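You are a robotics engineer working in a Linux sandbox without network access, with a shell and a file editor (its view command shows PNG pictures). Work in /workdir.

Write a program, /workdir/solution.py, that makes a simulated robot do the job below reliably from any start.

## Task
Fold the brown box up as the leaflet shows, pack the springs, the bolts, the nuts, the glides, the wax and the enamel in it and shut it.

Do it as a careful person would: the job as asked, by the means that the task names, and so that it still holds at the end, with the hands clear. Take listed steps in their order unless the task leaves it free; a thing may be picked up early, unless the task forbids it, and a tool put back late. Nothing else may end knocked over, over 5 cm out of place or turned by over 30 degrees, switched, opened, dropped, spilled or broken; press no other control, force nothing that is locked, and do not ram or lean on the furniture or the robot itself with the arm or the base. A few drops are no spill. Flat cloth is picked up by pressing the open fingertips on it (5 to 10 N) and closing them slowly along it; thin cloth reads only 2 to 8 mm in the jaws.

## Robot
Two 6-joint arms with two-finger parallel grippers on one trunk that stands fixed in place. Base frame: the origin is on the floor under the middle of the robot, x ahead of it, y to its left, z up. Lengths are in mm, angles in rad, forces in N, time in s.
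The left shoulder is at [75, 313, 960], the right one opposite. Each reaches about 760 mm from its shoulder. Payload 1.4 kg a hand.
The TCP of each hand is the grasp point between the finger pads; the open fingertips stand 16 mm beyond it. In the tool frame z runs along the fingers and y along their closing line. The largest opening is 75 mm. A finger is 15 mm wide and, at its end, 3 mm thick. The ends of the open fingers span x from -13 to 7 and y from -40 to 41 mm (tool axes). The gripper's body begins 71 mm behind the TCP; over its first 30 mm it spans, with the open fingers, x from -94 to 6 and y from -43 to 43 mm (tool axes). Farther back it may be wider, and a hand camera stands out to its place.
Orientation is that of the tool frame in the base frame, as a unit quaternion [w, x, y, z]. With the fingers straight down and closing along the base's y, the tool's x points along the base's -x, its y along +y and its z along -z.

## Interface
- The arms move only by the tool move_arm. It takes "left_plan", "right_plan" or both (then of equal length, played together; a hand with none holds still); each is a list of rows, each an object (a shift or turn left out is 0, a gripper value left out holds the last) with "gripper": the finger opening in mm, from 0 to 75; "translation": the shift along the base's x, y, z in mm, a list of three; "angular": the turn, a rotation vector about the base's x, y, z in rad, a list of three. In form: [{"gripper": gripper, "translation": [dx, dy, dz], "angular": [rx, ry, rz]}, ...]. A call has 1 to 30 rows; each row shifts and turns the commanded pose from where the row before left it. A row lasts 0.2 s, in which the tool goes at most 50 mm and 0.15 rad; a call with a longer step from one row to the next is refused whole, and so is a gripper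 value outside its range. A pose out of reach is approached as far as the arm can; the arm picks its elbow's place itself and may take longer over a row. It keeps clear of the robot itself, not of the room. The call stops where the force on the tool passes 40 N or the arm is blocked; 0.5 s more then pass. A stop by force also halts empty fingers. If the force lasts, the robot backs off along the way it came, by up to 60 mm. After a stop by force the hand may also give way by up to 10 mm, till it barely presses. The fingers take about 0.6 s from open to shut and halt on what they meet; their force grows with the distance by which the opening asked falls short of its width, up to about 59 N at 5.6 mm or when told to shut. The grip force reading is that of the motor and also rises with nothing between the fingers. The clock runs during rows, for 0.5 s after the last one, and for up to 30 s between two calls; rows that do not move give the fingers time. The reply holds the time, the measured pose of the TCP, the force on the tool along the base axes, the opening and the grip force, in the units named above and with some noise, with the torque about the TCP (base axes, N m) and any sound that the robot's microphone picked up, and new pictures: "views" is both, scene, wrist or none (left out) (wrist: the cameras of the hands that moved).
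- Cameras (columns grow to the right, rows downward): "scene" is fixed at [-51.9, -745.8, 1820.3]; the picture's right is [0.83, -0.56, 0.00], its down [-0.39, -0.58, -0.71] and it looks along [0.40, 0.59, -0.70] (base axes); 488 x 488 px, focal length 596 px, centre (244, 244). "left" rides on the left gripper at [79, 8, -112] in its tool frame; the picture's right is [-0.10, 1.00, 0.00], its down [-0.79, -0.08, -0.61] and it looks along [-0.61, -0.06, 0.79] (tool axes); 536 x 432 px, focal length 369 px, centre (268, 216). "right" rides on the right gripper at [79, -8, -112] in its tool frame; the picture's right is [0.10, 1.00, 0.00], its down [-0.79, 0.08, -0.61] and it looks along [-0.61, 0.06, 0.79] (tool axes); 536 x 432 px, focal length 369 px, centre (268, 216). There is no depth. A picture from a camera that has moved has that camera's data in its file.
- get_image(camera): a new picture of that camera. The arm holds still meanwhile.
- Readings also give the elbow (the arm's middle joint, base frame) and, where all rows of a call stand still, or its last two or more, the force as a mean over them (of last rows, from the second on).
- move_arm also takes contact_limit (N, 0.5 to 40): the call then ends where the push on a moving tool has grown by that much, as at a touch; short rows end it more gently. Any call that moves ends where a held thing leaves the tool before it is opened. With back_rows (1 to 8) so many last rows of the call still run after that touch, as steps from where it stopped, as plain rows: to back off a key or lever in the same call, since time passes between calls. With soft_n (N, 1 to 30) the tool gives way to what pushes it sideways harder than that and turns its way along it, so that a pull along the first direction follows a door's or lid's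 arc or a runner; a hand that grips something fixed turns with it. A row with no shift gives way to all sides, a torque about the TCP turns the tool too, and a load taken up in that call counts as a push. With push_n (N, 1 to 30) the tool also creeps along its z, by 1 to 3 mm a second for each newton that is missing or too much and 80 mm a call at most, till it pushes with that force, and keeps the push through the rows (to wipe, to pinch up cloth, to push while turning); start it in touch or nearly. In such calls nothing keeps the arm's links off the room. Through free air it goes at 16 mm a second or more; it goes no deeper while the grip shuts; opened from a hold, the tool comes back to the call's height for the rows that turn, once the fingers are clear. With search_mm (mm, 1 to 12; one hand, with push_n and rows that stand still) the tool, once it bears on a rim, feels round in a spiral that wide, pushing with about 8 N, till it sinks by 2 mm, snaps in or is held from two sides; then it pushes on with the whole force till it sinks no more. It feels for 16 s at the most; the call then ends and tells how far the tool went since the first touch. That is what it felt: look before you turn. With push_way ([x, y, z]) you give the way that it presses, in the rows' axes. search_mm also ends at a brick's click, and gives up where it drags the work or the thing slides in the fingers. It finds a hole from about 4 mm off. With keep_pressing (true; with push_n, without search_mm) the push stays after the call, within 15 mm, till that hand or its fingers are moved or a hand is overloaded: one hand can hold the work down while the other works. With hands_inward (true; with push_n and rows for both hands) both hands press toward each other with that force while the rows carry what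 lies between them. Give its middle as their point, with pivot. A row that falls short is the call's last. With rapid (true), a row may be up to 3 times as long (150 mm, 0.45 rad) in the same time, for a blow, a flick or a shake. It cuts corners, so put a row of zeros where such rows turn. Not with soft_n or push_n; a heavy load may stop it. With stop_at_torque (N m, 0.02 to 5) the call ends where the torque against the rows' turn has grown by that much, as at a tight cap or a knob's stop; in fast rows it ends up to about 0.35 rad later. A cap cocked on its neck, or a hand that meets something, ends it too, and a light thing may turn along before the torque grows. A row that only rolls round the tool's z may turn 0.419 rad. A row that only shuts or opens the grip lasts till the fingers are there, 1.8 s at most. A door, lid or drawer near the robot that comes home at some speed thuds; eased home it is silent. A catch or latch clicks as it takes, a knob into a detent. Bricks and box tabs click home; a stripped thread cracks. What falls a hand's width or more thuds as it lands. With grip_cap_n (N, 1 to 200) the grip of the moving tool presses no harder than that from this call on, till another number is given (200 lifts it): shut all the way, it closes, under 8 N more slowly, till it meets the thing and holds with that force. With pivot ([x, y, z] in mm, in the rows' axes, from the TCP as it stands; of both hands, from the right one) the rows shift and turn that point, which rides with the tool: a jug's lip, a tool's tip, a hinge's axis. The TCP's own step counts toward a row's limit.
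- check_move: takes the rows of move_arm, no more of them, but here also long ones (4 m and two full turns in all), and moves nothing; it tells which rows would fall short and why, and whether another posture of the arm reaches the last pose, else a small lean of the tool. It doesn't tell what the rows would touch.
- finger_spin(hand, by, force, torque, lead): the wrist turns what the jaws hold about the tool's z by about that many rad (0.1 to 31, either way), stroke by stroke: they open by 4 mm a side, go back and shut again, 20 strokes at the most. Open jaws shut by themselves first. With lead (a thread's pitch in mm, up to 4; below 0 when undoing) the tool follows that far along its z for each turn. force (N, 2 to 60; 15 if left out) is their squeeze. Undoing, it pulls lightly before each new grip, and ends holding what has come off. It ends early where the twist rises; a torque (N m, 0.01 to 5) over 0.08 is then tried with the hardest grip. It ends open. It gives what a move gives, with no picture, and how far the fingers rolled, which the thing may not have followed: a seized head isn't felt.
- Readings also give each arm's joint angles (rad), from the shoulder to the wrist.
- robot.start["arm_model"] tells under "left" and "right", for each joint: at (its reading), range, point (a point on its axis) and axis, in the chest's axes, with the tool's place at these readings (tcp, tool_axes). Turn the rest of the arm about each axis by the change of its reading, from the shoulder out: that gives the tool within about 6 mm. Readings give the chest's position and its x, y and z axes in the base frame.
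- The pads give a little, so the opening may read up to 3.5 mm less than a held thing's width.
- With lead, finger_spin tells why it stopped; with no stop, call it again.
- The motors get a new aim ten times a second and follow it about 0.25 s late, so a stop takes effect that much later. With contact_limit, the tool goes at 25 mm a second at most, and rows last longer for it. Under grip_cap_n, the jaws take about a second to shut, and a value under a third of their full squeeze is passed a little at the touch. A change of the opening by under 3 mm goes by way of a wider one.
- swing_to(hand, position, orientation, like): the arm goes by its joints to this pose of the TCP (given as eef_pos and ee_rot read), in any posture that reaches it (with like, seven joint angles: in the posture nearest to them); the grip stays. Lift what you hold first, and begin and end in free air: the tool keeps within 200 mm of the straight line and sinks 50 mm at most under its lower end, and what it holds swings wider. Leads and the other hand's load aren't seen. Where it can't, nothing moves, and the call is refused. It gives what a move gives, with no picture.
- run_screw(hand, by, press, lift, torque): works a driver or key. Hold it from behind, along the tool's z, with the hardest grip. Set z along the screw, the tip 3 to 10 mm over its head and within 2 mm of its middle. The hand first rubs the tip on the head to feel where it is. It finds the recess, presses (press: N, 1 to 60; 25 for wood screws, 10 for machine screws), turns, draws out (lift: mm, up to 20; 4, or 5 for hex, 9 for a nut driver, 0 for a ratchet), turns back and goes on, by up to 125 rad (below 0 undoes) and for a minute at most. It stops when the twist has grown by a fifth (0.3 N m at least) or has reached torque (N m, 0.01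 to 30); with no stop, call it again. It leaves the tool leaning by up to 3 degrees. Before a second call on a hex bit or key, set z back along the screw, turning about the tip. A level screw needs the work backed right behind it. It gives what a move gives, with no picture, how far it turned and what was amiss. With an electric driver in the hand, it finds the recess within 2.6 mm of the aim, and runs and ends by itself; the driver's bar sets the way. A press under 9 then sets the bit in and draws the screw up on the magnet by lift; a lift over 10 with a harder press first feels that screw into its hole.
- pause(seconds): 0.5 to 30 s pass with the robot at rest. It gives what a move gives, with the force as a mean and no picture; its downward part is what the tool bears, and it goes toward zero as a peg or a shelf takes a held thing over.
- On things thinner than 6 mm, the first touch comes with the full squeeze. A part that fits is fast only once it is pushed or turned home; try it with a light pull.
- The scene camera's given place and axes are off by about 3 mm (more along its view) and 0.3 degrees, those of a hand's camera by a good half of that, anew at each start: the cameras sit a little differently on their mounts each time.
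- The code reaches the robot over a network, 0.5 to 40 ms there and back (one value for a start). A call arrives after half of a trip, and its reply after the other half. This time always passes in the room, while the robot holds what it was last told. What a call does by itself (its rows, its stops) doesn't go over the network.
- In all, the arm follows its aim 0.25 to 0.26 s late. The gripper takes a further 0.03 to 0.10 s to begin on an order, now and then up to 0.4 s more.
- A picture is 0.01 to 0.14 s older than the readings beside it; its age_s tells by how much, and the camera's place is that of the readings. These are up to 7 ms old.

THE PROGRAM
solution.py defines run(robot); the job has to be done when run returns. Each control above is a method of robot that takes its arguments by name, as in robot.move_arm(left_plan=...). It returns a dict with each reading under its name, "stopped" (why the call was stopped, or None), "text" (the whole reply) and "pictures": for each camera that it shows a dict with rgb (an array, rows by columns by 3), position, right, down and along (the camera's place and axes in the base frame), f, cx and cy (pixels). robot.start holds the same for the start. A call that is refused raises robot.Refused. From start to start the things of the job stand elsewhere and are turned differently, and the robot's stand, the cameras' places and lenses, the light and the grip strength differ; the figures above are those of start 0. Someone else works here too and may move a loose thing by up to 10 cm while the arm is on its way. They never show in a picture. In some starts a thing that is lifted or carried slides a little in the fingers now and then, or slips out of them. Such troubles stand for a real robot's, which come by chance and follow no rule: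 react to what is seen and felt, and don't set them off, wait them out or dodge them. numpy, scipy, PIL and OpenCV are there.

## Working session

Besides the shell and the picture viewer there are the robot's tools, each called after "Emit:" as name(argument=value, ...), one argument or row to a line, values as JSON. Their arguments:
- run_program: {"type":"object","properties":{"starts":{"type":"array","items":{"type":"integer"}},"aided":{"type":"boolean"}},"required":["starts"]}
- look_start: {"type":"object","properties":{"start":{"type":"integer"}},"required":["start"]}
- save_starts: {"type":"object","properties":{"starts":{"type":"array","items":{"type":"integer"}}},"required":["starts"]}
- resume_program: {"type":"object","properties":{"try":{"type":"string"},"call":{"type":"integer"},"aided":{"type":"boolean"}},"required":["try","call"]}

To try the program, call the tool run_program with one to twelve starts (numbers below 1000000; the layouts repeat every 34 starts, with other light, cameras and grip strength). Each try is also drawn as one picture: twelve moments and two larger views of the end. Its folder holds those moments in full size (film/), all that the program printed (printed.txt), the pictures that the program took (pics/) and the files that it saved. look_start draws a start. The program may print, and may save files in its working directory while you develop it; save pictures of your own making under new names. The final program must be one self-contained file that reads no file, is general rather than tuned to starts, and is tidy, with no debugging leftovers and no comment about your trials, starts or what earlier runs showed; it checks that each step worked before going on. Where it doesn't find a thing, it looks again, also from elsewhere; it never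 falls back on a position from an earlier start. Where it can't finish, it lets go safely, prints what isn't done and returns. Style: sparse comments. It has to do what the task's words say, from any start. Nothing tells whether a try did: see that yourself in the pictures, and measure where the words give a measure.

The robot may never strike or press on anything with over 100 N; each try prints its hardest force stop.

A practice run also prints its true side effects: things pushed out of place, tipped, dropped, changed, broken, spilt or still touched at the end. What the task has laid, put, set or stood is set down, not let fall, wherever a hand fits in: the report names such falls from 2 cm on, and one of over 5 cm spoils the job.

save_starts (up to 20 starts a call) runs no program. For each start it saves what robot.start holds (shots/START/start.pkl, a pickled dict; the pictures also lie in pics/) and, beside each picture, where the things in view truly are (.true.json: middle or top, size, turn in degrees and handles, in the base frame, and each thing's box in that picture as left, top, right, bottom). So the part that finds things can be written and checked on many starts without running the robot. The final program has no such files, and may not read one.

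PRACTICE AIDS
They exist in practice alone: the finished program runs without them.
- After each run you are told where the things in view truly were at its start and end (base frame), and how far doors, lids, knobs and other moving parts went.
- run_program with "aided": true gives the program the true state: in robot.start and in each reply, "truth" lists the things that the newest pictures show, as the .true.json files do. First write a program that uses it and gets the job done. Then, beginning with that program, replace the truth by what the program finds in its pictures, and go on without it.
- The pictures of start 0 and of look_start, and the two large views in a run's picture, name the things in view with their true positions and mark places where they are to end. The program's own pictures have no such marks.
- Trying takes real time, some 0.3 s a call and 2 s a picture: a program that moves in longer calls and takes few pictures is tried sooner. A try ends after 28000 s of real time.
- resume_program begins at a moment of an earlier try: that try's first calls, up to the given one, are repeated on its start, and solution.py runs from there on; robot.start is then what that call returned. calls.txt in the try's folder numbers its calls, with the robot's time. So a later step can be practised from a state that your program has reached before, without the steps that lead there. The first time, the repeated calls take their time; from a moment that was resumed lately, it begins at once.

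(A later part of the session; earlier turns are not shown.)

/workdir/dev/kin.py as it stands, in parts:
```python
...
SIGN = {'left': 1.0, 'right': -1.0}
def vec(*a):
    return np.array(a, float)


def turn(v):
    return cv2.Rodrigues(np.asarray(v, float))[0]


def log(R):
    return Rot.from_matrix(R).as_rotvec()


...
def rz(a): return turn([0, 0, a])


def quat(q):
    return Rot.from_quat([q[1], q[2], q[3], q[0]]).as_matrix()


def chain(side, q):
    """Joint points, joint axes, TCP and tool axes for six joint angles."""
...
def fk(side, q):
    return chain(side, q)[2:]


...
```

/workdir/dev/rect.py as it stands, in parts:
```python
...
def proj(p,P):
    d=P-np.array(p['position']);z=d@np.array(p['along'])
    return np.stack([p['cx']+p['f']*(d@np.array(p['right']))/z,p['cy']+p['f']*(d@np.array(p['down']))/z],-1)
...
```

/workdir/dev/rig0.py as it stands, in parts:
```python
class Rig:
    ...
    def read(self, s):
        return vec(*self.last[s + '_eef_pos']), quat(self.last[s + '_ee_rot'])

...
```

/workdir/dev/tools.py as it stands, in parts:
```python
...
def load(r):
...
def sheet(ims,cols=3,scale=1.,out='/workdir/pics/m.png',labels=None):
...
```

View /workdir/pics/m.png

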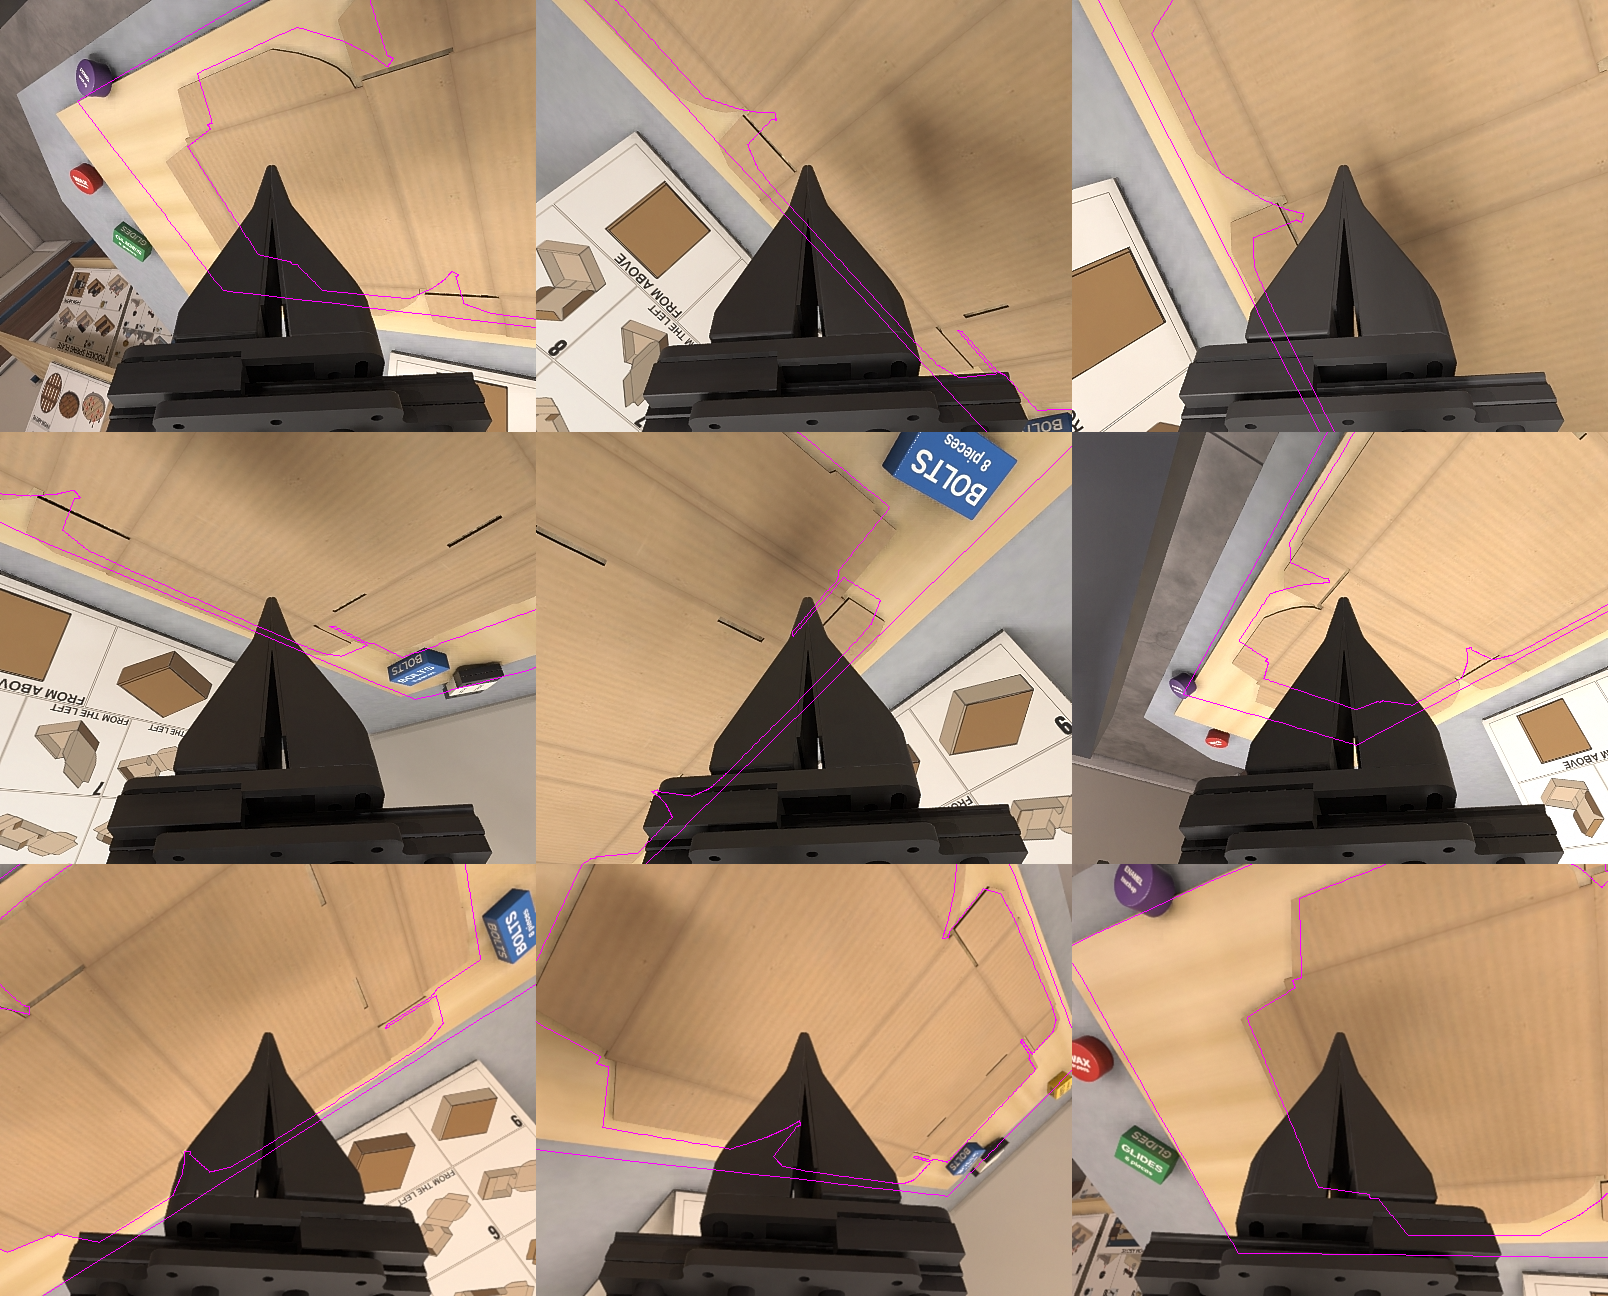

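```bash
cd /workdir; cat > dev/fit0.py <<'E'
from kin import *
BOARD_Z, CARD_Z = 751.0, 754.0
HALF = [(0,206),(38,206),None,(75,206),(96,206),(97,156),None,(104,153),(142,153),(152.5,132),(152.5,95),None,(154.5,92),(154.5,-92),None,(152.5,-95),(152.5,-132),(142,-153),(104,-153),None,
        (100,-157),(108,-163),(122,-177),(142,-205),(142,-310),(97,-326),None,(92,-333),(81,-378),(0,-378)]
CREASES = [((101.6,-90),(101.6,90)),((97,-160),(97,-320)),((0,96.3),(97,96.3)),((0,-96.6),(97,-96.6)),((0,-149.7),(95,-149.7)),((0,-332.8),(88,-332.8)),((106,93.3),(150,93.3)),((106,-93.3),(150,-93.3)),((0,152.9),(95,152.9))]
def model(step=8):
    S=[]
    def add(a,b,z,kind,i):
        a,b=vec(*a),vec(*b);L=np.linalg.norm(b-a);n=max(1,int(L/step));t=(b-a)/L
        for u in (np.arange(n)+.5)/n:
            p=a+(b-a)*u
            for m in (1,-1): S.append((m*p[0],p[1],z,m*t[0],t[1],0,-m*t[1],t[0],0,kind,i))
    i=0
    for a,b in zip(HALF[:-1],HALF[1:]):
        if a and b: add(a,b,CARD_Z,0,i);i+=1
    for a,b in CREASES: add(a,b,CARD_Z,1,i);i+=1
    bd=[(0,348),(170,348),(170,-512),(0,-512)]
    for a,b in zip(bd[:-1],bd[1:]): add(a,b,BOARD_Z,2,i);i+=1
    S=np.array(S);return S[:,:3],S[:,3:6],S[:,6:9],S[:,9].astype(int),S[:,10].astype(int)
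def campose(p): return vec(*p['position']),np.array([p['right'],p['down'],p['along']]).T
def project(p,c,R,P):
    d=(P-c)@R;z=np.maximum(d[...,2],1e-3)
    return np.stack([p['cx']-.5+p['f']*d[...,0]/z,p['cy']-.5+p['f']*d[...,1]/z],-1),d[...,2]
def planes(rgb):
    f=np.log(rgb.astype(np.float32)+8)
    lum=f.mean(2);yel=f[...,0]*.5+f[...,1]*.5-f[...,2]
    dark=cv2.morphologyEx((rgb.max(2)<85).astype(np.uint8),cv2.MORPH_OPEN,np.ones((7,7)))
    dark=cv2.dilate(dark,np.ones((9,9)))
    return np.dstack([lum,yel,dark.astype(np.float32)])
from scipy.ndimage import gaussian_filter1d as g1
def responses(p,img,c,R,P,T,N,K,half):
    uv,z=project(p,c,R,P)
    t=project(p,c,R,P+T)[0]-uv;t/=np.linalg.norm(t,axis=1)[:,None]+1e-9
    n=np.c_[-t[:,1],t[:,0]];sc=((project(p,c,R,P+N)[0]-uv)*n).sum(1);n*=np.sign(sc)[:,None];sc=abs(sc)
    h,w=img.shape[:2]
    ok=np.flatnonzero((z>40)&(uv[:,0]>2)&(uv[:,0]<w-3)&(uv[:,1]>2)&(uv[:,1]<h-3)&(sc>.3))
    uv,t,n,sc,K=uv[ok],t[ok],n[ok],sc[ok],K[ok]
    pad=10;o=np.arange(-half-pad,half+pad+1)
    pr=0
    for a in (-4,-2,0,2,4):
        g=(uv[:,None]+o[None,:,None]*n[:,None]+a*t[:,None]).astype(np.float32)
        pr=pr+cv2.remap(img,g[...,0],g[...,1],cv2.INTER_LINEAR,borderMode=cv2.BORDER_CONSTANT,borderValue=(4,0,1))/5
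    bad=g1(pr[...,2],1.5,1)>.02
    r=np.zeros(pr.shape[:2])
    r[K==0]=g1(pr[K==0,:,0],1.1,1,order=1)/.03
    r[K==2]=-g1(pr[K==2,:,1],1.2,1,order=1)/.06
    for s in (1.2,1.8,2.7,4):
        m=(K==1)&(np.argmin(abs(np.log(sc[:,None]*1.8/vec(1.2,1.8,2.7,4))),1)==[1.2,1.8,2.7,4].index(s))
        if m.any(): r[m]=g1(pr[m,:,0]-pr[m,:,0].mean(1,keepdims=True),s,1,order=2)*s*s/.025
    r[bad]=0
    return ok,uv,n,r[:,pad:-pad],sc
def fit(p,c,R,M,wide=45):
    P,T,N,K,I=M;img=planes(p['rgb'])
    c0,R0=c.copy(),R.copy()
    if wide:
        best=[]
        for roll in np.radians([-4.5,-3,-1.5,0,1.5,3,4.5]):
            R1=R@rz(roll)
            ok,uv,n,r,sc=responses(p,img,c,R1,P,T,N,K,int(wide*1.9))
            r=g1(np.clip(r,0,1),2,1);r-=r.mean(1,keepdims=True)
            x=(uv-[p['cx'],p['cy']])/p['f']
            Ja=n[:,0]*x[:,0]*x[:,1]+n[:,1]*(1+x[:,1]**2);Jb=-n[:,0]*(1+x[:,0]**2)-n[:,1]*x[:,0]*x[:,1]
            g=np.arange(-wide,wide+1,2.);A,B=[a.ravel() for a in np.meshgrid(g,g)]
            idx=np.clip(np.rint(A[:,None]*Ja+B[:,None]*Jb).astype(int)+r.shape[1]//2,0,r.shape[1]-1)
            s=r[np.arange(len(r))[None],idx].sum(1);k=s.argmax()
            best.append((s[k],R1@turn([A[k]/p['f'],B[k]/p['f'],0])))
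        R=max(best,key=lambda b:b[0])[1]
    for half in (12,9,7,5,4,3,3,3):
        ok,uv,n,r,sc=responses(p,img,c,R,P,T,N,K,half)
        o=np.arange(-half,half+1);k=(np.minimum(r,2+.01*r)*np.exp(-.5*(o/half)**2)).argmax(1);a=np.arange(len(r))
        good=(k>0)&(k<2*half)&(r[a,k]>.3);k=np.clip(k,1,2*half-1)
        den=r[a,k-1]-2*r[a,k]+r[a,k+1]
        e=o[k]+np.clip(.5*(r[a,k-1]-r[a,k+1])/np.minimum(den,-1e-6),-1,1)
        J=np.zeros((len(r),6))
        for j in range(6):
            d=np.zeros(6);d[j]=1
            J[:,j]=((project(p,c+d[:3],turn(d[3:]*.003)@R,P[ok])[0]-uv)*n).sum(1)
        w0=good*np.clip(r[a,k],0,1);x=np.zeros(6)
        pri=vec(*[1/15**2]*3,*[1/30**2]*3);x0=np.r_[c0-c,log(R0@R.T)/.003]
        for it in range(5):
            w=w0/(1+((e-J@x)/(half/4))**2)
            H=J.T@(J*w[:,None]);x=np.linalg.solve(H+np.diag(pri),J.T@(w*e)+pri*x0)
        c=c+x[:3];R=turn(x[3:]*.003)@R
    e=e-J@x
    return dict(c=c,R=R,H=H,ok=ok,e=e,w=w,sc=sc,uv=uv,n=n,inl=int((good&(abs(e)<1.2)).sum()),vis=int((abs(r).max(1)>0).sum()))
E
cat > dev/t1.py <<'E'
from tools import *
from fit0 import *
M=model();res={}
for run in sys.argv[1:]:
    L=load(run);b=[t for t in L[0][3]['truth'] if t['name']=='brown box'][0];Rb=rz(np.radians(b['yaw']+180));cb=vec(*b['centre'][:2],0)
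    Mw=(M[0]@Rb.T+cb,M[1]@Rb.T,M[2]@Rb.T,M[3],M[4]);ims=[];out=[]
    for n,name,kw,o in L[2:]:
        for cam,p in o.get('pictures',{}).items():
            if cam=='scene': continue
            c,R=campose(p);f=fit(p,c,R,Mw)
            sd=np.sqrt(np.diag(np.linalg.inv(f['H']+1e-6*np.eye(6))))
            q=np.delete(o[cam+'_joint angles'],2);Rt=quat(o[cam+'_ee_rot'])
            print(n,cam,f['inl'],f['vis'],'dc',f['c']-c,'drot tool',np.degrees(Rt.T@log(f['R']@R.T)),'sd',sd[:3],np.degrees(q))
            out.append(dict(cam=cam,q=q,c0=c,R0=R,tcp=vec(*o[cam+'_eef_pos']),Rt=Rt,**f))
            im=p['rgb'].copy()
            for (u,v),w in zip(f['uv'],f['w']): cv2.circle(im,(int(round(u)),int(round(v))),1,(0,255,0) if w>.3 else (255,0,0),-1)
            ims.append(im)
    pickle.dump(out,open(f'/workdir/dev/cal_{run}.pkl','wb'))
sheet(ims[::5],3)
E
cd dev; python3 t1.py 004_start1
```

```text
2 left 218 251 dc [4.8 7.2 3.2] drot tool [-1.9  3.1 -2.7] sd [0.5 0.3 0.6] [48.9 35.9 77.9 47.2 67.6 30.1]
3 left 146 175 dc [ 3.3  2.9 -1. ] drot tool [-2.3  2.1 -1.3] sd [0.9 0.6 0.7] [ 24.5   8.7 117.1  29.   95.7  52.9]
4 left 87 117 dc [11.4  0.5  5.1] drot tool [-1.2  2.4 -2.4] sd [0.9 0.7 0.3] [16.8 56.6 57.7 80.3 73.4 38.7]
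5 left 143 166 dc [ 4.2 -0.9  2.6] drot tool [-1.5  2.8 -1.8] sd [1.4 0.8 0.8] [21.5 44.4 53.8 78.5 93.1 32.2]
6 left 110 141 dc [8.9 4.3 0.3] drot tool [-4.4  0.5 -1.6] sd [1.2 0.7 1.1] [38.9 32.9 88.5 32.9 86.9 87.6]
7 left 96 106 dc [17.1  8.9 -7.6] drot tool [-2.6  1.  -2.8] sd [1.5 0.8 1.1] [ 10.2  14.9 159.3 -48.5  58.3 100.9]
8 left 189 221 dc [14.5  2.6  1.2] drot tool [-2.6  0.8 -3.4] sd [0.8 0.6 0.3] [33.1 42.9 72.1 66.2 56.8 77. ]
9 left 98 134 dc [14.9 -0.8 19.3] drot tool [-4.1 -0.8 -5.3] sd [2.  1.4 1.6] [  3.4   9.8 134.9   1.   50.   88.5]
10 left 100 113 dc [13.6  2.6 -5.3] drot tool [-3.6 -1.8 -3. ] sd [1.  1.1 0.3] [ 37.4  52.6  64.2  45.   70.5 108.3]
11 left 153 181 dc [13.1  6.9 10.8] drot tool [-2.4  3.2 -3.3] sd [0.6 0.9 0.4] [ 24.6  28.7 102.5  40.6  62.5  47.1]
12 left 137 159 dc [  2.  -11.5   0.7] drot tool [-1.2  0.4 -3.7] sd [0.9 0.7 1.1] [ -5.2  20.6 110.7  29.6  56.4  27.1]
13 left 115 152 dc [24.1  2.5 -9.7] drot tool [-3.8  1.6 -4.2] sd [1.5 1.  1.2] [ 4.8 37.1 91.6 77.8 59.8 74.1]
14 left 148 189 dc [ 6.8  7.3 -4.1] drot tool [-3.2  0.1  0.1] sd [0.8 0.7 0.6] [ 48.6  40.3  71.8  63.5 114.6  91.7]
15 left 110 150 dc [ 5.3  8.8 -5.9] drot tool [-0.1  1.9  0.6] sd [0.2 0.4 1. ] [ 50.    8.3 133.4  28.1 129.3  11. ]
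16 left 146 160 dc [ 3.7  5.7 -0.9] drot tool [-2.8  2.4 -0.6] sd [0.6 1.1 0.8] [36.  30.6 98.7 19.8 98.7 54.3]
17 left 193 205 dc [-1.   5.3 -0.5] drot tool [ 2.1  2.7 -1. ] sd [1.  0.3 0.7] [ 32.7  18.8  95.8  48.8  99.2 -28.4]
18 left 97 130 dc [-2.2  1.9 -0.4] drot tool [ 1.7  2.2 -1.5] sd [1.8 0.4 0.6] [ 18.4  29.4  95.   44.9  96.3 -29.8]
19 left 214 267 dc [ 1.1  8.5 -2.4] drot tool [ 2.2  2.5 -0.5] sd [0.5 0.4 0.6] [ 43.7   1.5 132.3  28.5 108.  -36.2]
20 left 93 103 dc [ 8.1  8.4 -2.3] drot tool [1.7 1.8 0.8] sd [1.5 1.2 0.7] [ 54.   60.5  58.4  66.2 139.5 -36.3]
21 left 208 245 dc [5.1 4.2 1.9] drot tool [ 0.1  2.9 -0.9] sd [0.6 0.9 0.7] [ 50.3  20.8  96.7  77.5 105.7   1.2]
22 left 258 282 dc [ 1.1  8.5 -1.3] drot tool [ 0.   3.4 -1.7] sd [0.5 0.8 1. ] [ 50.5   5.7 106.3  52.4  84.2  -1.6]
23 left 260 304 dc [2.3 5.4 3. ] drot tool [ 0.6  2.9 -1.5] sd [0.6 0.6 0.7] [45.9 25.7 85.6 74.5 95.4 -6. ]
26 right 212 244 dc [-8.9  1.4  2.2] drot tool [-1.3 -0.7 -0.2] sd [0.7 0.6 0.6] [40.6 27.  82.7 56.9 80.4 76.4]
27 right 179 205 dc [-7.9  2.2  4.7] drot tool [-1.4  0.1  0.2] sd [0.4 0.4 0.5] [ 28.4   7.2 125.2  36.2 102.8  71.1]
28 right 265 307 dc [-5.  -2.8  2.2] drot tool [ 0.5 -1.6 -0.5] sd [0.5 0.2 0.3] [  5.3  37.3  81.7  72.2  68.8 -25.1]
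29 right 234 278 dc [-4.9 -4.4 -1.4] drot tool [-0.  -1.1  1. ] sd [0.3 0.8 1.2] [ 66.9  -3.8 137.1  49.2 127.7 -13.3]
30 right 247 283 dc [-4.  -4.6  1.1] drot tool [ 0.8 -1.6 -0.5] sd [0.5 0.2 0.3] [  0.5  48.5  67.6  81.2  66.3 -38.5]
31 right 176 190 dc [-3.9 -2.1  4.9] drot tool [-0.8 -0.  -0.3] sd [1.5 0.8 1. ] [11.4 43.1 67.4 61.  62.  50.9]
32 right 196 245 dc [-9.3 -1.4  1.8] drot tool [ 0.1 -0.8  0.4] sd [0.6 0.7 0.8] [ 37.9   9.9 111.2  30.2  95.   -5.6]
33 right 158 222 dc [-7.9 -2.6  3.5] drot tool [-0.5 -0.8 -0.6] sd [0.3 0.3 0.6] [ 32.4  12.5 131.3   9.5  61.7  40. ]
34 right 127 162 dc [-5.7  3.1  3.4] drot tool [-1.7 -1.   0.3] sd [0.4 0.5 0.4] [14.5 30.8 95.  71.1 96.9 40.8]
35 right 170 204 dc [-6.5 -2.5  2.2] drot tool [ 0.4 -1.1  0.2] sd [0.8 0.4 1. ] [ 21.1  29.4  93.   42.8  87.4 -24.5]
36 right 290 312 dc [-4.1 -3.6  2.3] drot tool [ 0.8 -0.9  0.1] sd [0.7 0.3 0.5] [ 22.3  25.2  82.8  68.4  71.9 -33.4]
37 right 144 157 dc [-7.9 -2.9  2.9] drot tool [ 0.4 -0.2  0.8] sd [0.8 0.7 0.6] [ 55.6  35.7  92.   34.2 126.2 -47. ]
38 right 164 192 dc [-4.7 -4.1  6. ] drot tool [ 1.2 -0.3  0.4] sd [0.9 0.5 0.5] [  9.3  22.2 100.1  44.1  92.3 -81.1]
39 right 208 246 dc [-6.8 -1.6  3.1] drot tool [ 0.3 -0.9  0.2] sd [0.9 0.4 0.7] [ 29.6  10.6 101.1  50.4  93.  -24.6]
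40 right 166 195 dc [-6.8 -1.6 -3.4] drot tool [ 0.7 -0.4  0.5] sd [0.4 0.7 0.8] [ 73.8  34.6  88.9  41.3 118.7 -25.3]
41 right 249 301 dc [-5.7 -2.1  0.8] drot tool [ 0.1 -0.9  0.2] sd [0.4 0.4 0.7] [ 49.   10.5 111.8  40.8  95.    2.4]
42 right 157 188 dc [-4.7 -2.7 -1.9] drot tool [ 0.2 -1.   0.1] sd [0.6 0.6 1. ] [63.2 34.2 73.9 52.6 88.9  0.9]
43 right 285 324 dc [-4.8 -3.2  3.5] drot tool [ 1.  -0.7  0.2] sd [0.5 0.4 0.5] [ 16.1  -1.2 120.2  53.1  81.3 -55. ]
44 right 295 330 dc [-5.7 -5.   3.9] drot tool [ 0.9 -0.7  0. ] sd [0.5 0.3 0.4] [ 21.7   7.5 116.6  37.7  80.8 -48.5]
45 right 251 277 dc [-5.4 -3.   1.7] drot tool [ 0.  -1.   0.2] sd [0.4 0.3 0.7] [ 49.4  18.5 108.1  41.1  95.5 -11.2]
46 right 216 260 dc [-7.8 -0.1 -1.1] drot tool [-0.5 -0.5  1.1] sd [0.4 0.5 0.8] [ 59.2  29.   88.4  61.2 129.1  22.9]
47 right 182 223 dc [-6.2 -2.6  0.7] drot tool [ 0.3 -1.5 -1.1] sd [0.3 0.6 0.7] [  1.5  28.  111.6  51.4  49.2 -18.9]
```

```bash
cd /workdir/dev; python3 t1.py 004_start11 >/dev/null; cat > t2.py <<'E'
from tools import *
from fit0 import *
from scipy.optimize import least_squares
np.set_printoptions(precision=2)
def torque(side,q):
    pts,ax,p,R=chain(side,q)
    ms=[(1.2,(pts[1]+pts[2])/2,1),(1.0,(pts[2]+pts[3])/2,2),(.45,(pts[3]+pts[4])/2,3),(.4,pts[4]+R[:,2]*20,4),(.7,pts[4]+R@vec(5,0,70),5)]
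    return np.array([sum(m*9.81e-3*np.cross(c-pts[j],[0,0,-1])@ax[j] for m,c,k in ms if k>=j) for j in range(6)])
def run(D,side,use,show=False):
    taus=[torque(side,d['q']) for d in D]
    names=[];pri=[]
    for k,(n,s) in dict(off=(6,3),flex=(6,1),back=(6,1),gain=(6,3),cam_p=(3,2),cam_r=(3,.2),base_p=(3,1),base_r=(3,.4),s1=(6,1),c1=(6,1),tool_p=(3,10),tool_r=(3,3),mount_p=(3,10)).items():
        if k in use: names+=[k]*n;pri+=[s]*n
    names=np.array(names);pri=np.array(pri)
    def res(x,raw=False):
        g=lambda k,n:x[names==k] if k in use else np.zeros(n)
        out=[];rw=[]
        for d,t in zip(D,taus):
            q=d['q'];qt=q+np.radians(g('off',6)+g('flex',6)*t+g('back',6)*np.tanh(t/.05)+g('gain',6)*(q-vec(.5,.5,1.6,.8,1.57,0))+g('s1',6)*np.sin(2*q)+g('c1',6)*np.cos(2*q))
            p0,R0=fk(side,q);p,R=fk(side,qt)
            c=p+R@(R0.T@(d['c0']-p0)+g('cam_p',3)+g('tool_p',3));Rc=R@turn(np.radians(g('cam_r',3)+g('tool_r',3)))@R0.T@d['R0']
            B=turn(np.radians(g('base_r',3)*[.1,.1,1]));o=vec(400,50,752);c=B@(c-o)+o+g('base_p',3)+g('mount_p',3);Rc=B@Rc
            e=np.r_[c-d['c'],log(Rc@d['R'].T)/.003]
            C=np.linalg.inv(d['H']+1e-4*np.eye(6))*2+np.diag([.3]*3+[.1]*3)
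            out.append(np.linalg.solve(np.linalg.cholesky(C),e))
            dt=e[:3]+np.cross(e[3:]*.003,d['tcp']-d['c0'])
            rw.append(np.r_[dt,np.degrees(e[3:]*.003)])
        if raw: return np.array(rw)
        return np.r_[np.concatenate(out),x/pri]
    s=least_squares(res,np.zeros(len(pri)),loss='soft_l1');r=res(s.x,True)
    print(side,use,'cost %.0f'%s.cost,'tcp med',np.median(abs(r),0))
    if show: print('    ',{k:s.x[names==k] for k in use})
for f in sys.argv[1:]:
    A=pickle.load(open(f'cal_{f}.pkl','rb'))
    for side in ('left','right'):
        D=[d for d in A if d['cam']==side]
        b=['cam_p','cam_r','base_p','base_r','off']
        for u in ([],['flex'],['back'],['flex','back'],['flex','gain'],['flex','mount_p'],['flex','tool_p','tool_r']): run(D,side,b+u,u==['flex','back'])
E
python3 t2.py 004_start1 004_start11 | sed "s/'cam_p', 'cam_r', 'base_p', 'base_r', 'off',//; s/array//g"
```

```text
left ['cam_p', 'cam_r', 'base_p', 'base_r', 'off'] cost 175 tcp med [1.4  0.32 0.82 0.25 0.35 0.25]
left [ 'flex'] cost 145 tcp med [1.01 0.65 1.   0.17 0.2  0.25]
left [ 'back'] cost 144 tcp med [1.09 0.61 0.77 0.15 0.25 0.18]
left [ 'flex', 'back'] cost 138 tcp med [0.94 0.58 0.71 0.15 0.21 0.17]
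     {'cam_p': ([ 0.74, -2.26, -0.51]), 'cam_r': ([-0.06, -0.16,  0.03]), 'base_p': ([12.99, -0.37,  0.18]), 'base_r': ([ 0.39, -5.94, -0.86]), 'off': ([-0.74,  0.2 , -0.32,  3.2 , -0.75,  1.75]), 'flex': ([-0.  ,  0.01,  0.15,  0.23,  0.08,  0.01]), 'back': ([ 0.  ,  0.02, -0.04,  0.17,  0.14,  0.36])}
left [ 'flex', 'gain'] cost 140 tcp med [0.78 0.59 1.02 0.18 0.23 0.13]
left [ 'flex', 'mount_p'] cost 132 tcp med [0.91 0.58 1.06 0.17 0.21 0.25]
left [ 'flex', 'tool_p', 'tool_r'] cost 144 tcp med [1.06 0.67 1.   0.16 0.2  0.25]
right ['cam_p', 'cam_r', 'base_p', 'base_r', 'off'] cost 108 tcp med [0.56 0.58 0.81 0.16 0.12 0.11]
right [ 'flex'] cost 73 tcp med [0.38 0.64 0.62 0.09 0.09 0.09]
right [ 'back'] cost 76 tcp med [0.55 0.51 0.64 0.1  0.07 0.08]
right [ 'flex', 'back'] cost 68 tcp med [0.55 0.56 0.57 0.09 0.07 0.09]
     {'cam_p': ([ 3.99,  0.03, -4.39]), 'cam_r': ([ 0.02,  0.08, -0.  ]), 'base_p': ([-0.21,  0.03,  2.06]), 'base_r': ([-0.95, -3.22, -0.28]), 'off': ([-0.09, -0.77,  0.73, -1.67, -0.46, -0.11]), 'flex': ([0.  , 0.05, 0.04, 0.4 , 0.16, 0.01]), 'back': ([ 0.  , -0.08,  0.08,  0.12,  0.15,  0.13])}
right [ 'flex', 'gain'] cost 68 tcp med [0.4  0.63 0.73 0.09 0.1  0.09]
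right [ 'flex', 'mount_p'] cost 70 tcp med [0.37 0.58 0.55 0.1  0.09 0.1 ]
right [ 'flex', 'tool_p', 'tool_r'] cost 71 tcp med [0.35 0.61 0.64 0.09 0.09 0.1 ]
left ['cam_p', 'cam_r', 'base_p', 'base_r', 'off'] cost 150 tcp med [0.63 0.58 0.57 0.29 0.24 0.1 ]
left [ 'flex'] cost 112 tcp med [0.71 0.42 0.62 0.14 0.13 0.09]
left [ 'back'] cost 122 tcp med [0.73 0.73 0.5  0.15 0.12 0.09]
left [ 'flex', 'back'] cost 107 tcp med [0.8  0.49 0.66 0.11 0.11 0.1 ]
     {'cam_p': ([ 1.3 ,  0.47, -0.54]), 'cam_r': ([-0.03,  0.01, -0.01]), 'base_p': ([ 1.55, -0.52,  2.32]), 'base_r': ([  1.08, -11.1 ,  -0.13]), 'off': ([-0.33, -0.44,  0.16, -0.95, -0.8 , -0.94]), 'flex': ([-0.  ,  0.08,  0.09,  0.37,  0.05,  0.01]), 'back': ([ 0.  , -0.05,  0.02,  0.07,  0.16,  0.14])}
left [ 'flex', 'gain'] cost 107 tcp med [0.7  0.48 0.46 0.14 0.14 0.1 ]
left [ 'flex', 'mount_p'] cost 107 tcp med [0.67 0.4  0.6  0.11 0.11 0.08]
left [ 'flex', 'tool_p', 'tool_r'] cost 111 tcp med [0.72 0.44 0.62 0.14 0.13 0.09]
right ['cam_p', 'cam_r', 'base_p', 'base_r', 'off'] cost 135 tcp med [0.6  0.49 0.41 0.11 0.23 0.07]
right [ 'flex'] cost 101 tcp med [0.42 0.3  0.58 0.1  0.12 0.06]
right [ 'back'] cost 103 tcp med [0.24 0.37 0.58 0.09 0.18 0.08]
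right [ 'flex', 'back'] cost 95 tcp med [0.35 0.15 0.54 0.1  0.12 0.07]
     {'cam_p': ([2.96, 2.22, 0.11]), 'cam_r': ([ 0.16,  0.03, -0.05]), 'base_p': ([10.99,  6.44,  1.03]), 'base_r': ([-1.31, -7.41,  0.03]), 'off': ([ 0.11, -0.09, -0.14,  1.75,  1.79, -4.25]), 'flex': ([-0.  ,  0.04,  0.11,  0.44,  0.08,  0.  ]), 'back': ([-0.  , -0.01, -0.02,  0.13,  0.17,  0.06])}
right [ 'flex', 'gain'] cost 95 tcp med [0.48 0.37 0.5  0.11 0.13 0.07]
right [ 'flex', 'mount_p'] cost 84 tcp med [0.44 0.27 0.59 0.09 0.12 0.06]
right [ 'flex', 'tool_p', 'tool_r'] cost 99 tcp med [0.43 0.29 0.56 0.1  0.13 0.07]
```

```bash
cd /workdir/dev; cat > t3.py <<'E'
from tools import *
from fit0 import *
np.set_printoptions(precision=2)
M=model();P,T,N,K,I=M;nI=I.max()+1
A=np.zeros((nI+4,nI+4));b=np.zeros(nI+4)
for run,cb in (('004_start1',vec(410,52,0)),('004_start11',vec(360,102,0))):
    for d in pickle.load(open(f'cal_{run}.pkl','rb')):
        p=dict(f=368.7,cx=268,cy=216);ok=d['ok'];c,R=d['c'],d['R'];uv,n=d['uv'],d['n'];Pw=P[ok]+cb
        uv0=project(p,c,R,Pw)[0]
        J=np.array([((project(p,c+e[:3],turn(e[3:]*.003)@R,Pw)[0]-uv0)*n).sum(1) for e in np.eye(6)]).T
        G=np.zeros((len(ok),nI+4));G[np.arange(len(ok)),I[ok]]=d['sc']
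        x=(uv-[268,216])/368.7
        G[:,nI]=(x*n).sum(1)*3.687;G[:,nI+1]=(x*n).sum(1)*(x**2).sum(1)*3.687;G[:,nI+2:]=n
        w=d['w'];W=np.diag(w)-(J*w[:,None])@np.linalg.solve(J.T@(J*w[:,None])+1e-3*np.eye(6),(J*w[:,None]).T)
        A+=G.T@W@G;b+=G.T@W@d['e']
pri=np.r_[np.ones(nI)*1,[.1]*4]
x=np.linalg.solve(A+np.diag(pri),b);sd=np.sqrt(np.diag(np.linalg.inv(A+np.diag(pri))))
for i in range(nI):
    m=(I==i)&(P[:,0]>0);print(K[m][0],P[m].mean(0)[:2],N[m][0][:2],'%.2f'%x[i],end=' | ')
print('\nf%,k1%,cx,cy',x[nI:],sd[nI:])
E
python3 t3.py; python3 - <<'E'
import sys;sys.path.insert(0,'/workdir/dev')
from tools import *
from fit0 import *
L=load('004_start1');print({(c,p['f']) for n,_,_,o in L for c,p in o['pictures'].items()})
E
```

```text
0 [ 19. 206.] [-0.  1.] 0.36 | 0 [ 85.5 206. ] [-0.  1.] 0.38 | 0 [ 96.5 181. ] [1.   0.02] 0.80 | 0 [123. 153.] [-0.  1.] -0.29 | 0 [147.25 142.5 ] [0.89 0.45] 0.17 | 0 [152.5 113.5] [1. 0.] 0.27 | 0 [154.5   0. ] [1. 0.] 0.22 | 0 [ 152.5 -113.5] [1. 0.] 0.42 | 0 [ 147.25 -142.5 ] [ 0.89 -0.45] 0.77 | 0 [ 123. -153.] [-0. -1.] 0.60 | 0 [ 104. -160.] [0.6 0.8] -0.66 | 0 [ 115. -170.] [0.71 0.71] 0.55 | 0 [ 132. -191.] [0.81 0.58] 1.10 | 0 [ 142.  -257.5] [1. 0.] 0.29 | 0 [ 119.5 -318. ] [ 0.34 -0.94] -0.20 | 0 [  86.5 -355.5] [ 0.97 -0.24] 0.09 | 0 [  40.5 -378. ] [-0. -1.] -0.11 | 1 [101.6  -0. ] [-1.  0.] 0.27 | 1 [  97. -240.] [1. 0.] -0.19 | 1 [48.5 96.3] [-0.  1.] -0.46 | 1 [ 48.5 -96.6] [-0.  1.] -0.39 | 1 [  47.5 -149.7] [-0.  1.] 0.03 | 1 [  44.  -332.8] [-0.  1.] 0.73 | 1 [128.   93.3] [-0.  1.] -0.65 | 1 [128.  -93.3] [-0.  1.] -0.16 | 1 [ 47.5 152.9] [-0.  1.] 0.82 | 2 [ 85. 348.] [-0.  1.] -0.88 | 2 [170. -82.] [1. 0.] -0.08 | 2 [  85. -512.] [-0. -1.] -0.42 | 
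f%,k1%,cx,cy [-0.11 -0.1   0.12 -0.12] [0.11 0.08 0.23 0.4 ]
{('scene', 569.4), ('right', 368.7), ('left', 368.7)}
```

```bash
cd /workdir/dev; python3 - <<'E'
s=open('fit0.py').read()
import re
s=s.replace("[(0,206),(38,206),None,(75,206),(96,206),(97,156),None,(104,153),(142,153),(152.5,132),(152.5,95),None,(154.5,92),(154.5,-92),None,(152.5,-95),(152.5,-132),(142,-153),(104,-153),None,","[(0,206.3),(38,206.3),None,(75,206.3),(96.8,206.3),(97.8,156),None,(104,153.1),(142.3,153.1),(152.8,132),(152.8,95),None,(154.7,92),(154.7,-92),None,(152.8,-95),(152.8,-132),(142.3,-153.1),(104,-153.1),None,")
s=s.replace("(100,-157),(108,-163),(122,-177),(142,-205),(142,-310),(97,-326)","(100,-157.8),(108,-163),(122.8,-176.5),(142.4,-204),(142.3,-310),(97,-325.8)").replace("(0,-332.8),(88,-332.8)","(0,-332.3),(88,-332.3)").replace("(0,152.9),(95,152.9)","(0,153.5),(95,153.5)").replace("(0,348),(170,348),(170,-512),(0,-512)","(0,347.3),(170,347.3),(170,-511.6),(0,-511.6)")
open('fit0.py','w').write(s)
s=open('t2.py').read()
s=s.replace("base_p=(3,1),base_r=(3,.4)","base_p=(3,10),base_r=(3,1)").replace("*[.1,.1,1]","").replace("o=vec(400,50,752)","o=vec(60,300*SIGN[side],920)").replace("for u in ([],['flex'],['back'],['flex','back'],['flex','gain'],['flex','mount_p'],['flex','tool_p','tool_r'])","for u in (['flex'],['flex','back'],['flex','back','gain'],['flex','back','tool_p','tool_r'],['flex','back','s1','c1'])").replace("u==['flex','back'])","u in (['flex','back'],['flex','back','tool_p','tool_r']))")
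open('t2.py','w').write(s)
E
python3 t1.py 004_start11 004_start1 >/dev/null; python3 t2.py 004_start1 004_start11 | sed "s/'cam_p', 'cam_r', 'base_p', 'base_r', 'off',//; s/array//g; s/  */ /g"
```

```text
left [ 'flex'] cost 80 tcp med [0.62 0.53 0.67 0.12 0.15 0.17]
left [ 'flex', 'back'] cost 74 tcp med [0.38 0.55 0.61 0.11 0.12 0.13]
 {'cam_p': ([ 0.54, -1.75, -0.31]), 'cam_r': ([-0.01, -0.12, 0.02]), 'base_p': ([14.84, 4. , -4.81]), 'base_r': ([-0.03, -1.07, -0. ]), 'off': ([ 0.04, 0.31, -0.3 , 3.42, -0.91, 1.7 ]), 'flex': ([-0. , 0.02, 0.12, 0.26, 0.54, 0. ]), 'back': ([-0. , 0.03, -0.03, 0.17, 0.1 , 0.2 ])}
left [ 'flex', 'back', 'gain'] cost 67 tcp med [0.49 0.49 0.56 0.11 0.15 0.08]
left [ 'flex', 'back', 'tool_p', 'tool_r'] cost 74 tcp med [0.37 0.55 0.61 0.12 0.12 0.14]
 {'cam_p': ([ 0.02, -0.11, -0.01]), 'cam_r': ([-0., -0., -0.]), 'base_p': ([14.84, 4.03, -4.78]), 'base_r': ([-0.03, -1.08, -0. ]), 'off': ([ 0.04, 0.35, -0.33, 3.42, -0.92, 1.17]), 'flex': ([0. , 0.02, 0.13, 0.26, 0.53, 0. ]), 'back': ([-0. , 0.04, -0.04, 0.16, 0.09, 0.21]), 'tool_p': ([ 0.63, -2.81, -0.32]), 'tool_r': ([-0.02, -0.14, -0.5 ])}
left [ 'flex', 'back', 's1', 'c1'] cost 65 tcp med [0.53 0.47 0.55 0.1 0.11 0.09]
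right [ 'flex'] cost 59 tcp med [0.36 0.68 0.5 0.09 0.1 0.11]
right [ 'flex', 'back'] cost 52 tcp med [0.44 0.51 0.61 0.07 0.05 0.1 ]
 {'cam_p': ([ 3.64, -0.27, -3.43]), 'cam_r': ([-0.02, 0.13, 0. ]), 'base_p': ([-3.75, 0.96, 3.56]), 'base_r': ([-0.02, -0.76, -0.03]), 'off': ([-0.27, 0.09, 0.58, -2.17, -0.54, -0. ]), 'flex': ([0. , 0.01, 0.09, 0.22, 0.51, 0.01]), 'back': ([0. , 0.01, 0.06, 0.17, 0.16, 0.12])}
right [ 'flex', 'back', 'gain'] cost 48 tcp med [0.4 0.56 0.48 0.07 0.06 0.09]
right [ 'flex', 'back', 'tool_p', 'tool_r'] cost 50 tcp med [0.42 0.48 0.6 0.08 0.05 0.1 ]
 {'cam_p': ([ 0.13, -0.01, -0.13]), 'cam_r': ([-0., 0., 0.]), 'base_p': ([-3.69, 1.07, 3.37]), 'base_r': ([-0.02, -0.76, -0.03]), 'off': ([-0.28, 0.07, 0.6 , -2.17, -0.54, -0.06]), 'flex': ([0. , 0.02, 0.09, 0.21, 0.5 , 0.01]), 'back': ([-0. , 0.01, 0.07, 0.18, 0.15, 0.12]), 'tool_p': ([ 3.55, -0.15, -3.52]), 'tool_r': ([-0.02, 0.13, 0.06])}
right [ 'flex', 'back', 's1', 'c1'] cost 47 tcp med [0.36 0.54 0.53 0.08 0.05 0.11]
left [ 'flex'] cost 69 tcp med [0.66 0.64 0.49 0.08 0.12 0.09]
left [ 'flex', 'back'] cost 66 tcp med [0.54 0.61 0.41 0.1 0.11 0.09]
 {'cam_p': ([1.13, 0.58, 0.46]), 'cam_r': ([ 0. , 0.04, -0.01]), 'base_p': ([-0.71, -0.42, -3.05]), 'base_r': ([ 0.17, -1.34, 0.02]), 'off': ([-0.17, -0.48, 0.67, -1.11, -0.92, -0.91]), 'flex': ([0. , 0.07, 0.04, 0.49, 0.54, 0. ]), 'back': ([ 0. , -0.05, 0.07, 0.09, 0.1 , 0.05])}
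left [ 'flex', 'back', 'gain'] cost 64 tcp med [0.48 0.59 0.32 0.09 0.09 0.1 ]
left [ 'flex', 'back', 'tool_p', 'tool_r'] cost 66 tcp med [0.54 0.6 0.41 0.09 0.11 0.09]
 {'cam_p': ([0.04, 0.05, 0.02]), 'cam_r': ([0., 0., 0.]), 'base_p': ([-0.73, -0.42, -3. ]), 'base_r': ([ 0.17, -1.34, 0.02]), 'off': ([-0.17, -0.47, 0.66, -1.11, -0.92, -0.61]), 'flex': ([0. , 0.07, 0.03, 0.5 , 0.55, 0. ]), 'back': ([ 0. , -0.05, 0.07, 0.09, 0.1 , 0.05]), 'tool_p': ([1.07, 1.21, 0.49]), 'tool_r': ([0.01, 0.04, 0.29])}
left [ 'flex', 'back', 's1', 'c1'] cost 60 tcp med [0.53 0.44 0.44 0.08 0.08 0.08]
right [ 'flex'] cost 63 tcp med [0.38 0.31 0.49 0.08 0.14 0.1 ]
right [ 'flex', 'back'] cost 57 tcp med [0.35 0.26 0.47 0.09 0.11 0.09]
 {'cam_p': ([2.98, 1.86, 0.5 ]), 'cam_r': ([ 0.09, 0.04, -0.04]), 'base_p': ([ 9.19, 6.4 , -0.76]), 'base_r': ([-0.05, -1.09, 0.02]), 'off': ([ 0.19, 0.49, -0.19, 1.4 , 1.73, -4.15]), 'flex': ([0. , 0.01, 0.16, 0.34, 0.45, 0. ]), 'back': ([ 0. , 0.05, -0.02, 0.13, 0.17, 0.03])}
right [ 'flex', 'back', 'gain'] cost 54 tcp med [0.35 0.26 0.44 0.1 0.11 0.06]
right [ 'flex', 'back', 'tool_p', 'tool_r'] cost 55 tcp med [0.35 0.24 0.46 0.09 0.11 0.09]
 {'cam_p': ([ 0.1 , -0.08, 0.02]), 'cam_r': ([ 0. , 0. , -0.01]), 'base_p': ([ 9.18, 6.36, -0.73]), 'base_r': ([-0.05, -1.09, 0.02]), 'off': ([ 0.19, 0.49, -0.19, 1.4 , 1.73, -2.28]), 'flex': ([0. , 0.01, 0.16, 0.35, 0.45, 0. ]), 'back': ([-0. , 0.05, -0.02, 0.13, 0.17, 0.03]), 'tool_p': ([ 2.65, -2.11, 0.52]), 'tool_r': ([ 0.1 , 0.04, -1.91])}
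right [ 'flex', 'back', 's1', 'c1'] cost 51 tcp med [0.29 0.22 0.38 0.08 0.1 0.06]
```

```bash
cd /workdir/dev; cat > t4.py <<'E'
from tools import *
from fit0 import *
from scipy.optimize import least_squares
MASS=None
def torque(side,q):
    pts,ax,p,R=chain(side,q)
    cs=np.array([(pts[1]+pts[2])/2,(pts[2]+pts[3])/2,(pts[3]+pts[4])/2,pts[4]+R[:,2]*20,pts[4]+R@vec(5,0,70)]);m=vec(1.2,1,.45,.4,.7)*9.81e-3
    t=np.zeros(6)
    for j in range(1,6):
        d=m[j-1:]@(cs[j-1:]-pts[j]);t[j]=-d[1]*ax[j][0]+d[0]*ax[j][1]
    return t
def true_pose(side,q,x,fl):
    t=torque(side,q)
    p,R=fk(side,q+np.radians(x[:6]+fl[:6]*t+fl[6:]*np.tanh(t/.05)))
    B=turn(np.radians(x[9:12]));o=vec(60,300*SIGN[side],920)
    return B@(p-o)+o+x[6:9],B@R
sets=[(f,s,[d for d in pickle.load(open(f'cal_{f}.pkl','rb')) if d['cam']==s]) for f in ('004_start1','004_start11') for s in SIGN]
pri=vec(.5,.7,.7,3,3,3,10,10,10,.2,1,.2,2,2,2,.2,.2,.2)
def res(X):
    out=[]
    for k,(f,side,D) in enumerate(sets):
        x=X[12+18*k:30+18*k]
        for d in D:
            p0,R0=fk(side,d['q']);p,R=true_pose(side,d['q'],x,X[:12])
            c=p+R@(R0.T@(d['c0']-p0)+x[12:15]);Rc=R@turn(np.radians(x[15:]))@R0.T@d['R0']
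            e=np.r_[c-d['c'],log(Rc@d['R'].T)/.003]
            if 'W' not in d: d['W']=np.linalg.inv(np.linalg.cholesky(np.linalg.inv(d['H']+1e-4*np.eye(6))*2+np.diag([.3]*3+[.1]*3)))
            out.append(d['W']@e)
        out.append(x/pri)
    return np.concatenate(out+[X[:12]])
s=least_squares(res,np.zeros(12+72),loss='soft_l1',max_nfev=15)
np.set_printoptions(precision=2)
print(s.cost,s.x[:12])
C={}
for k,(f,side,D) in enumerate(sets): C.setdefault(int(f.split('start')[1]),{})[side]=s.x[12+18*k:30+18*k].round(3).tolist();print(f,side,s.x[12+18*k:30+18*k])
open('cals.py','w').write('\nCALS = %r\n'%C)
E
python3 t4.py
```

```text
256.9068720293197 [ 0.    0.03  0.11  0.33  0.53 -0.   -0.    0.11  0.15  0.14  0.12  0.09]
004_start1 left [ 0.03  0.01 -0.32  3.42 -0.92  1.69 15.    3.79 -4.88  0.01 -1.06 -0.    0.47 -1.73 -0.17 -0.01 -0.1   0.02]
004_start1 right [-0.27 -0.25  0.4  -2.08 -0.52 -0.02 -3.72  1.15  3.07 -0.03 -0.7  -0.04  3.62 -0.29 -3.51 -0.02  0.13  0.  ]
004_start11 left [-0.16  0.17  0.12 -1.34 -0.91 -0.91 -1.44  0.14 -1.04  0.13 -1.4   0.03  1.38  0.59  0.78  0.01  0.03 -0.01]
004_start11 right [ 0.17  0.12 -0.1   1.53  1.74 -4.17  9.41  6.71 -1.81 -0.08 -1.04  0.03  2.99  1.94  0.17  0.08  0.04 -0.04]
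```

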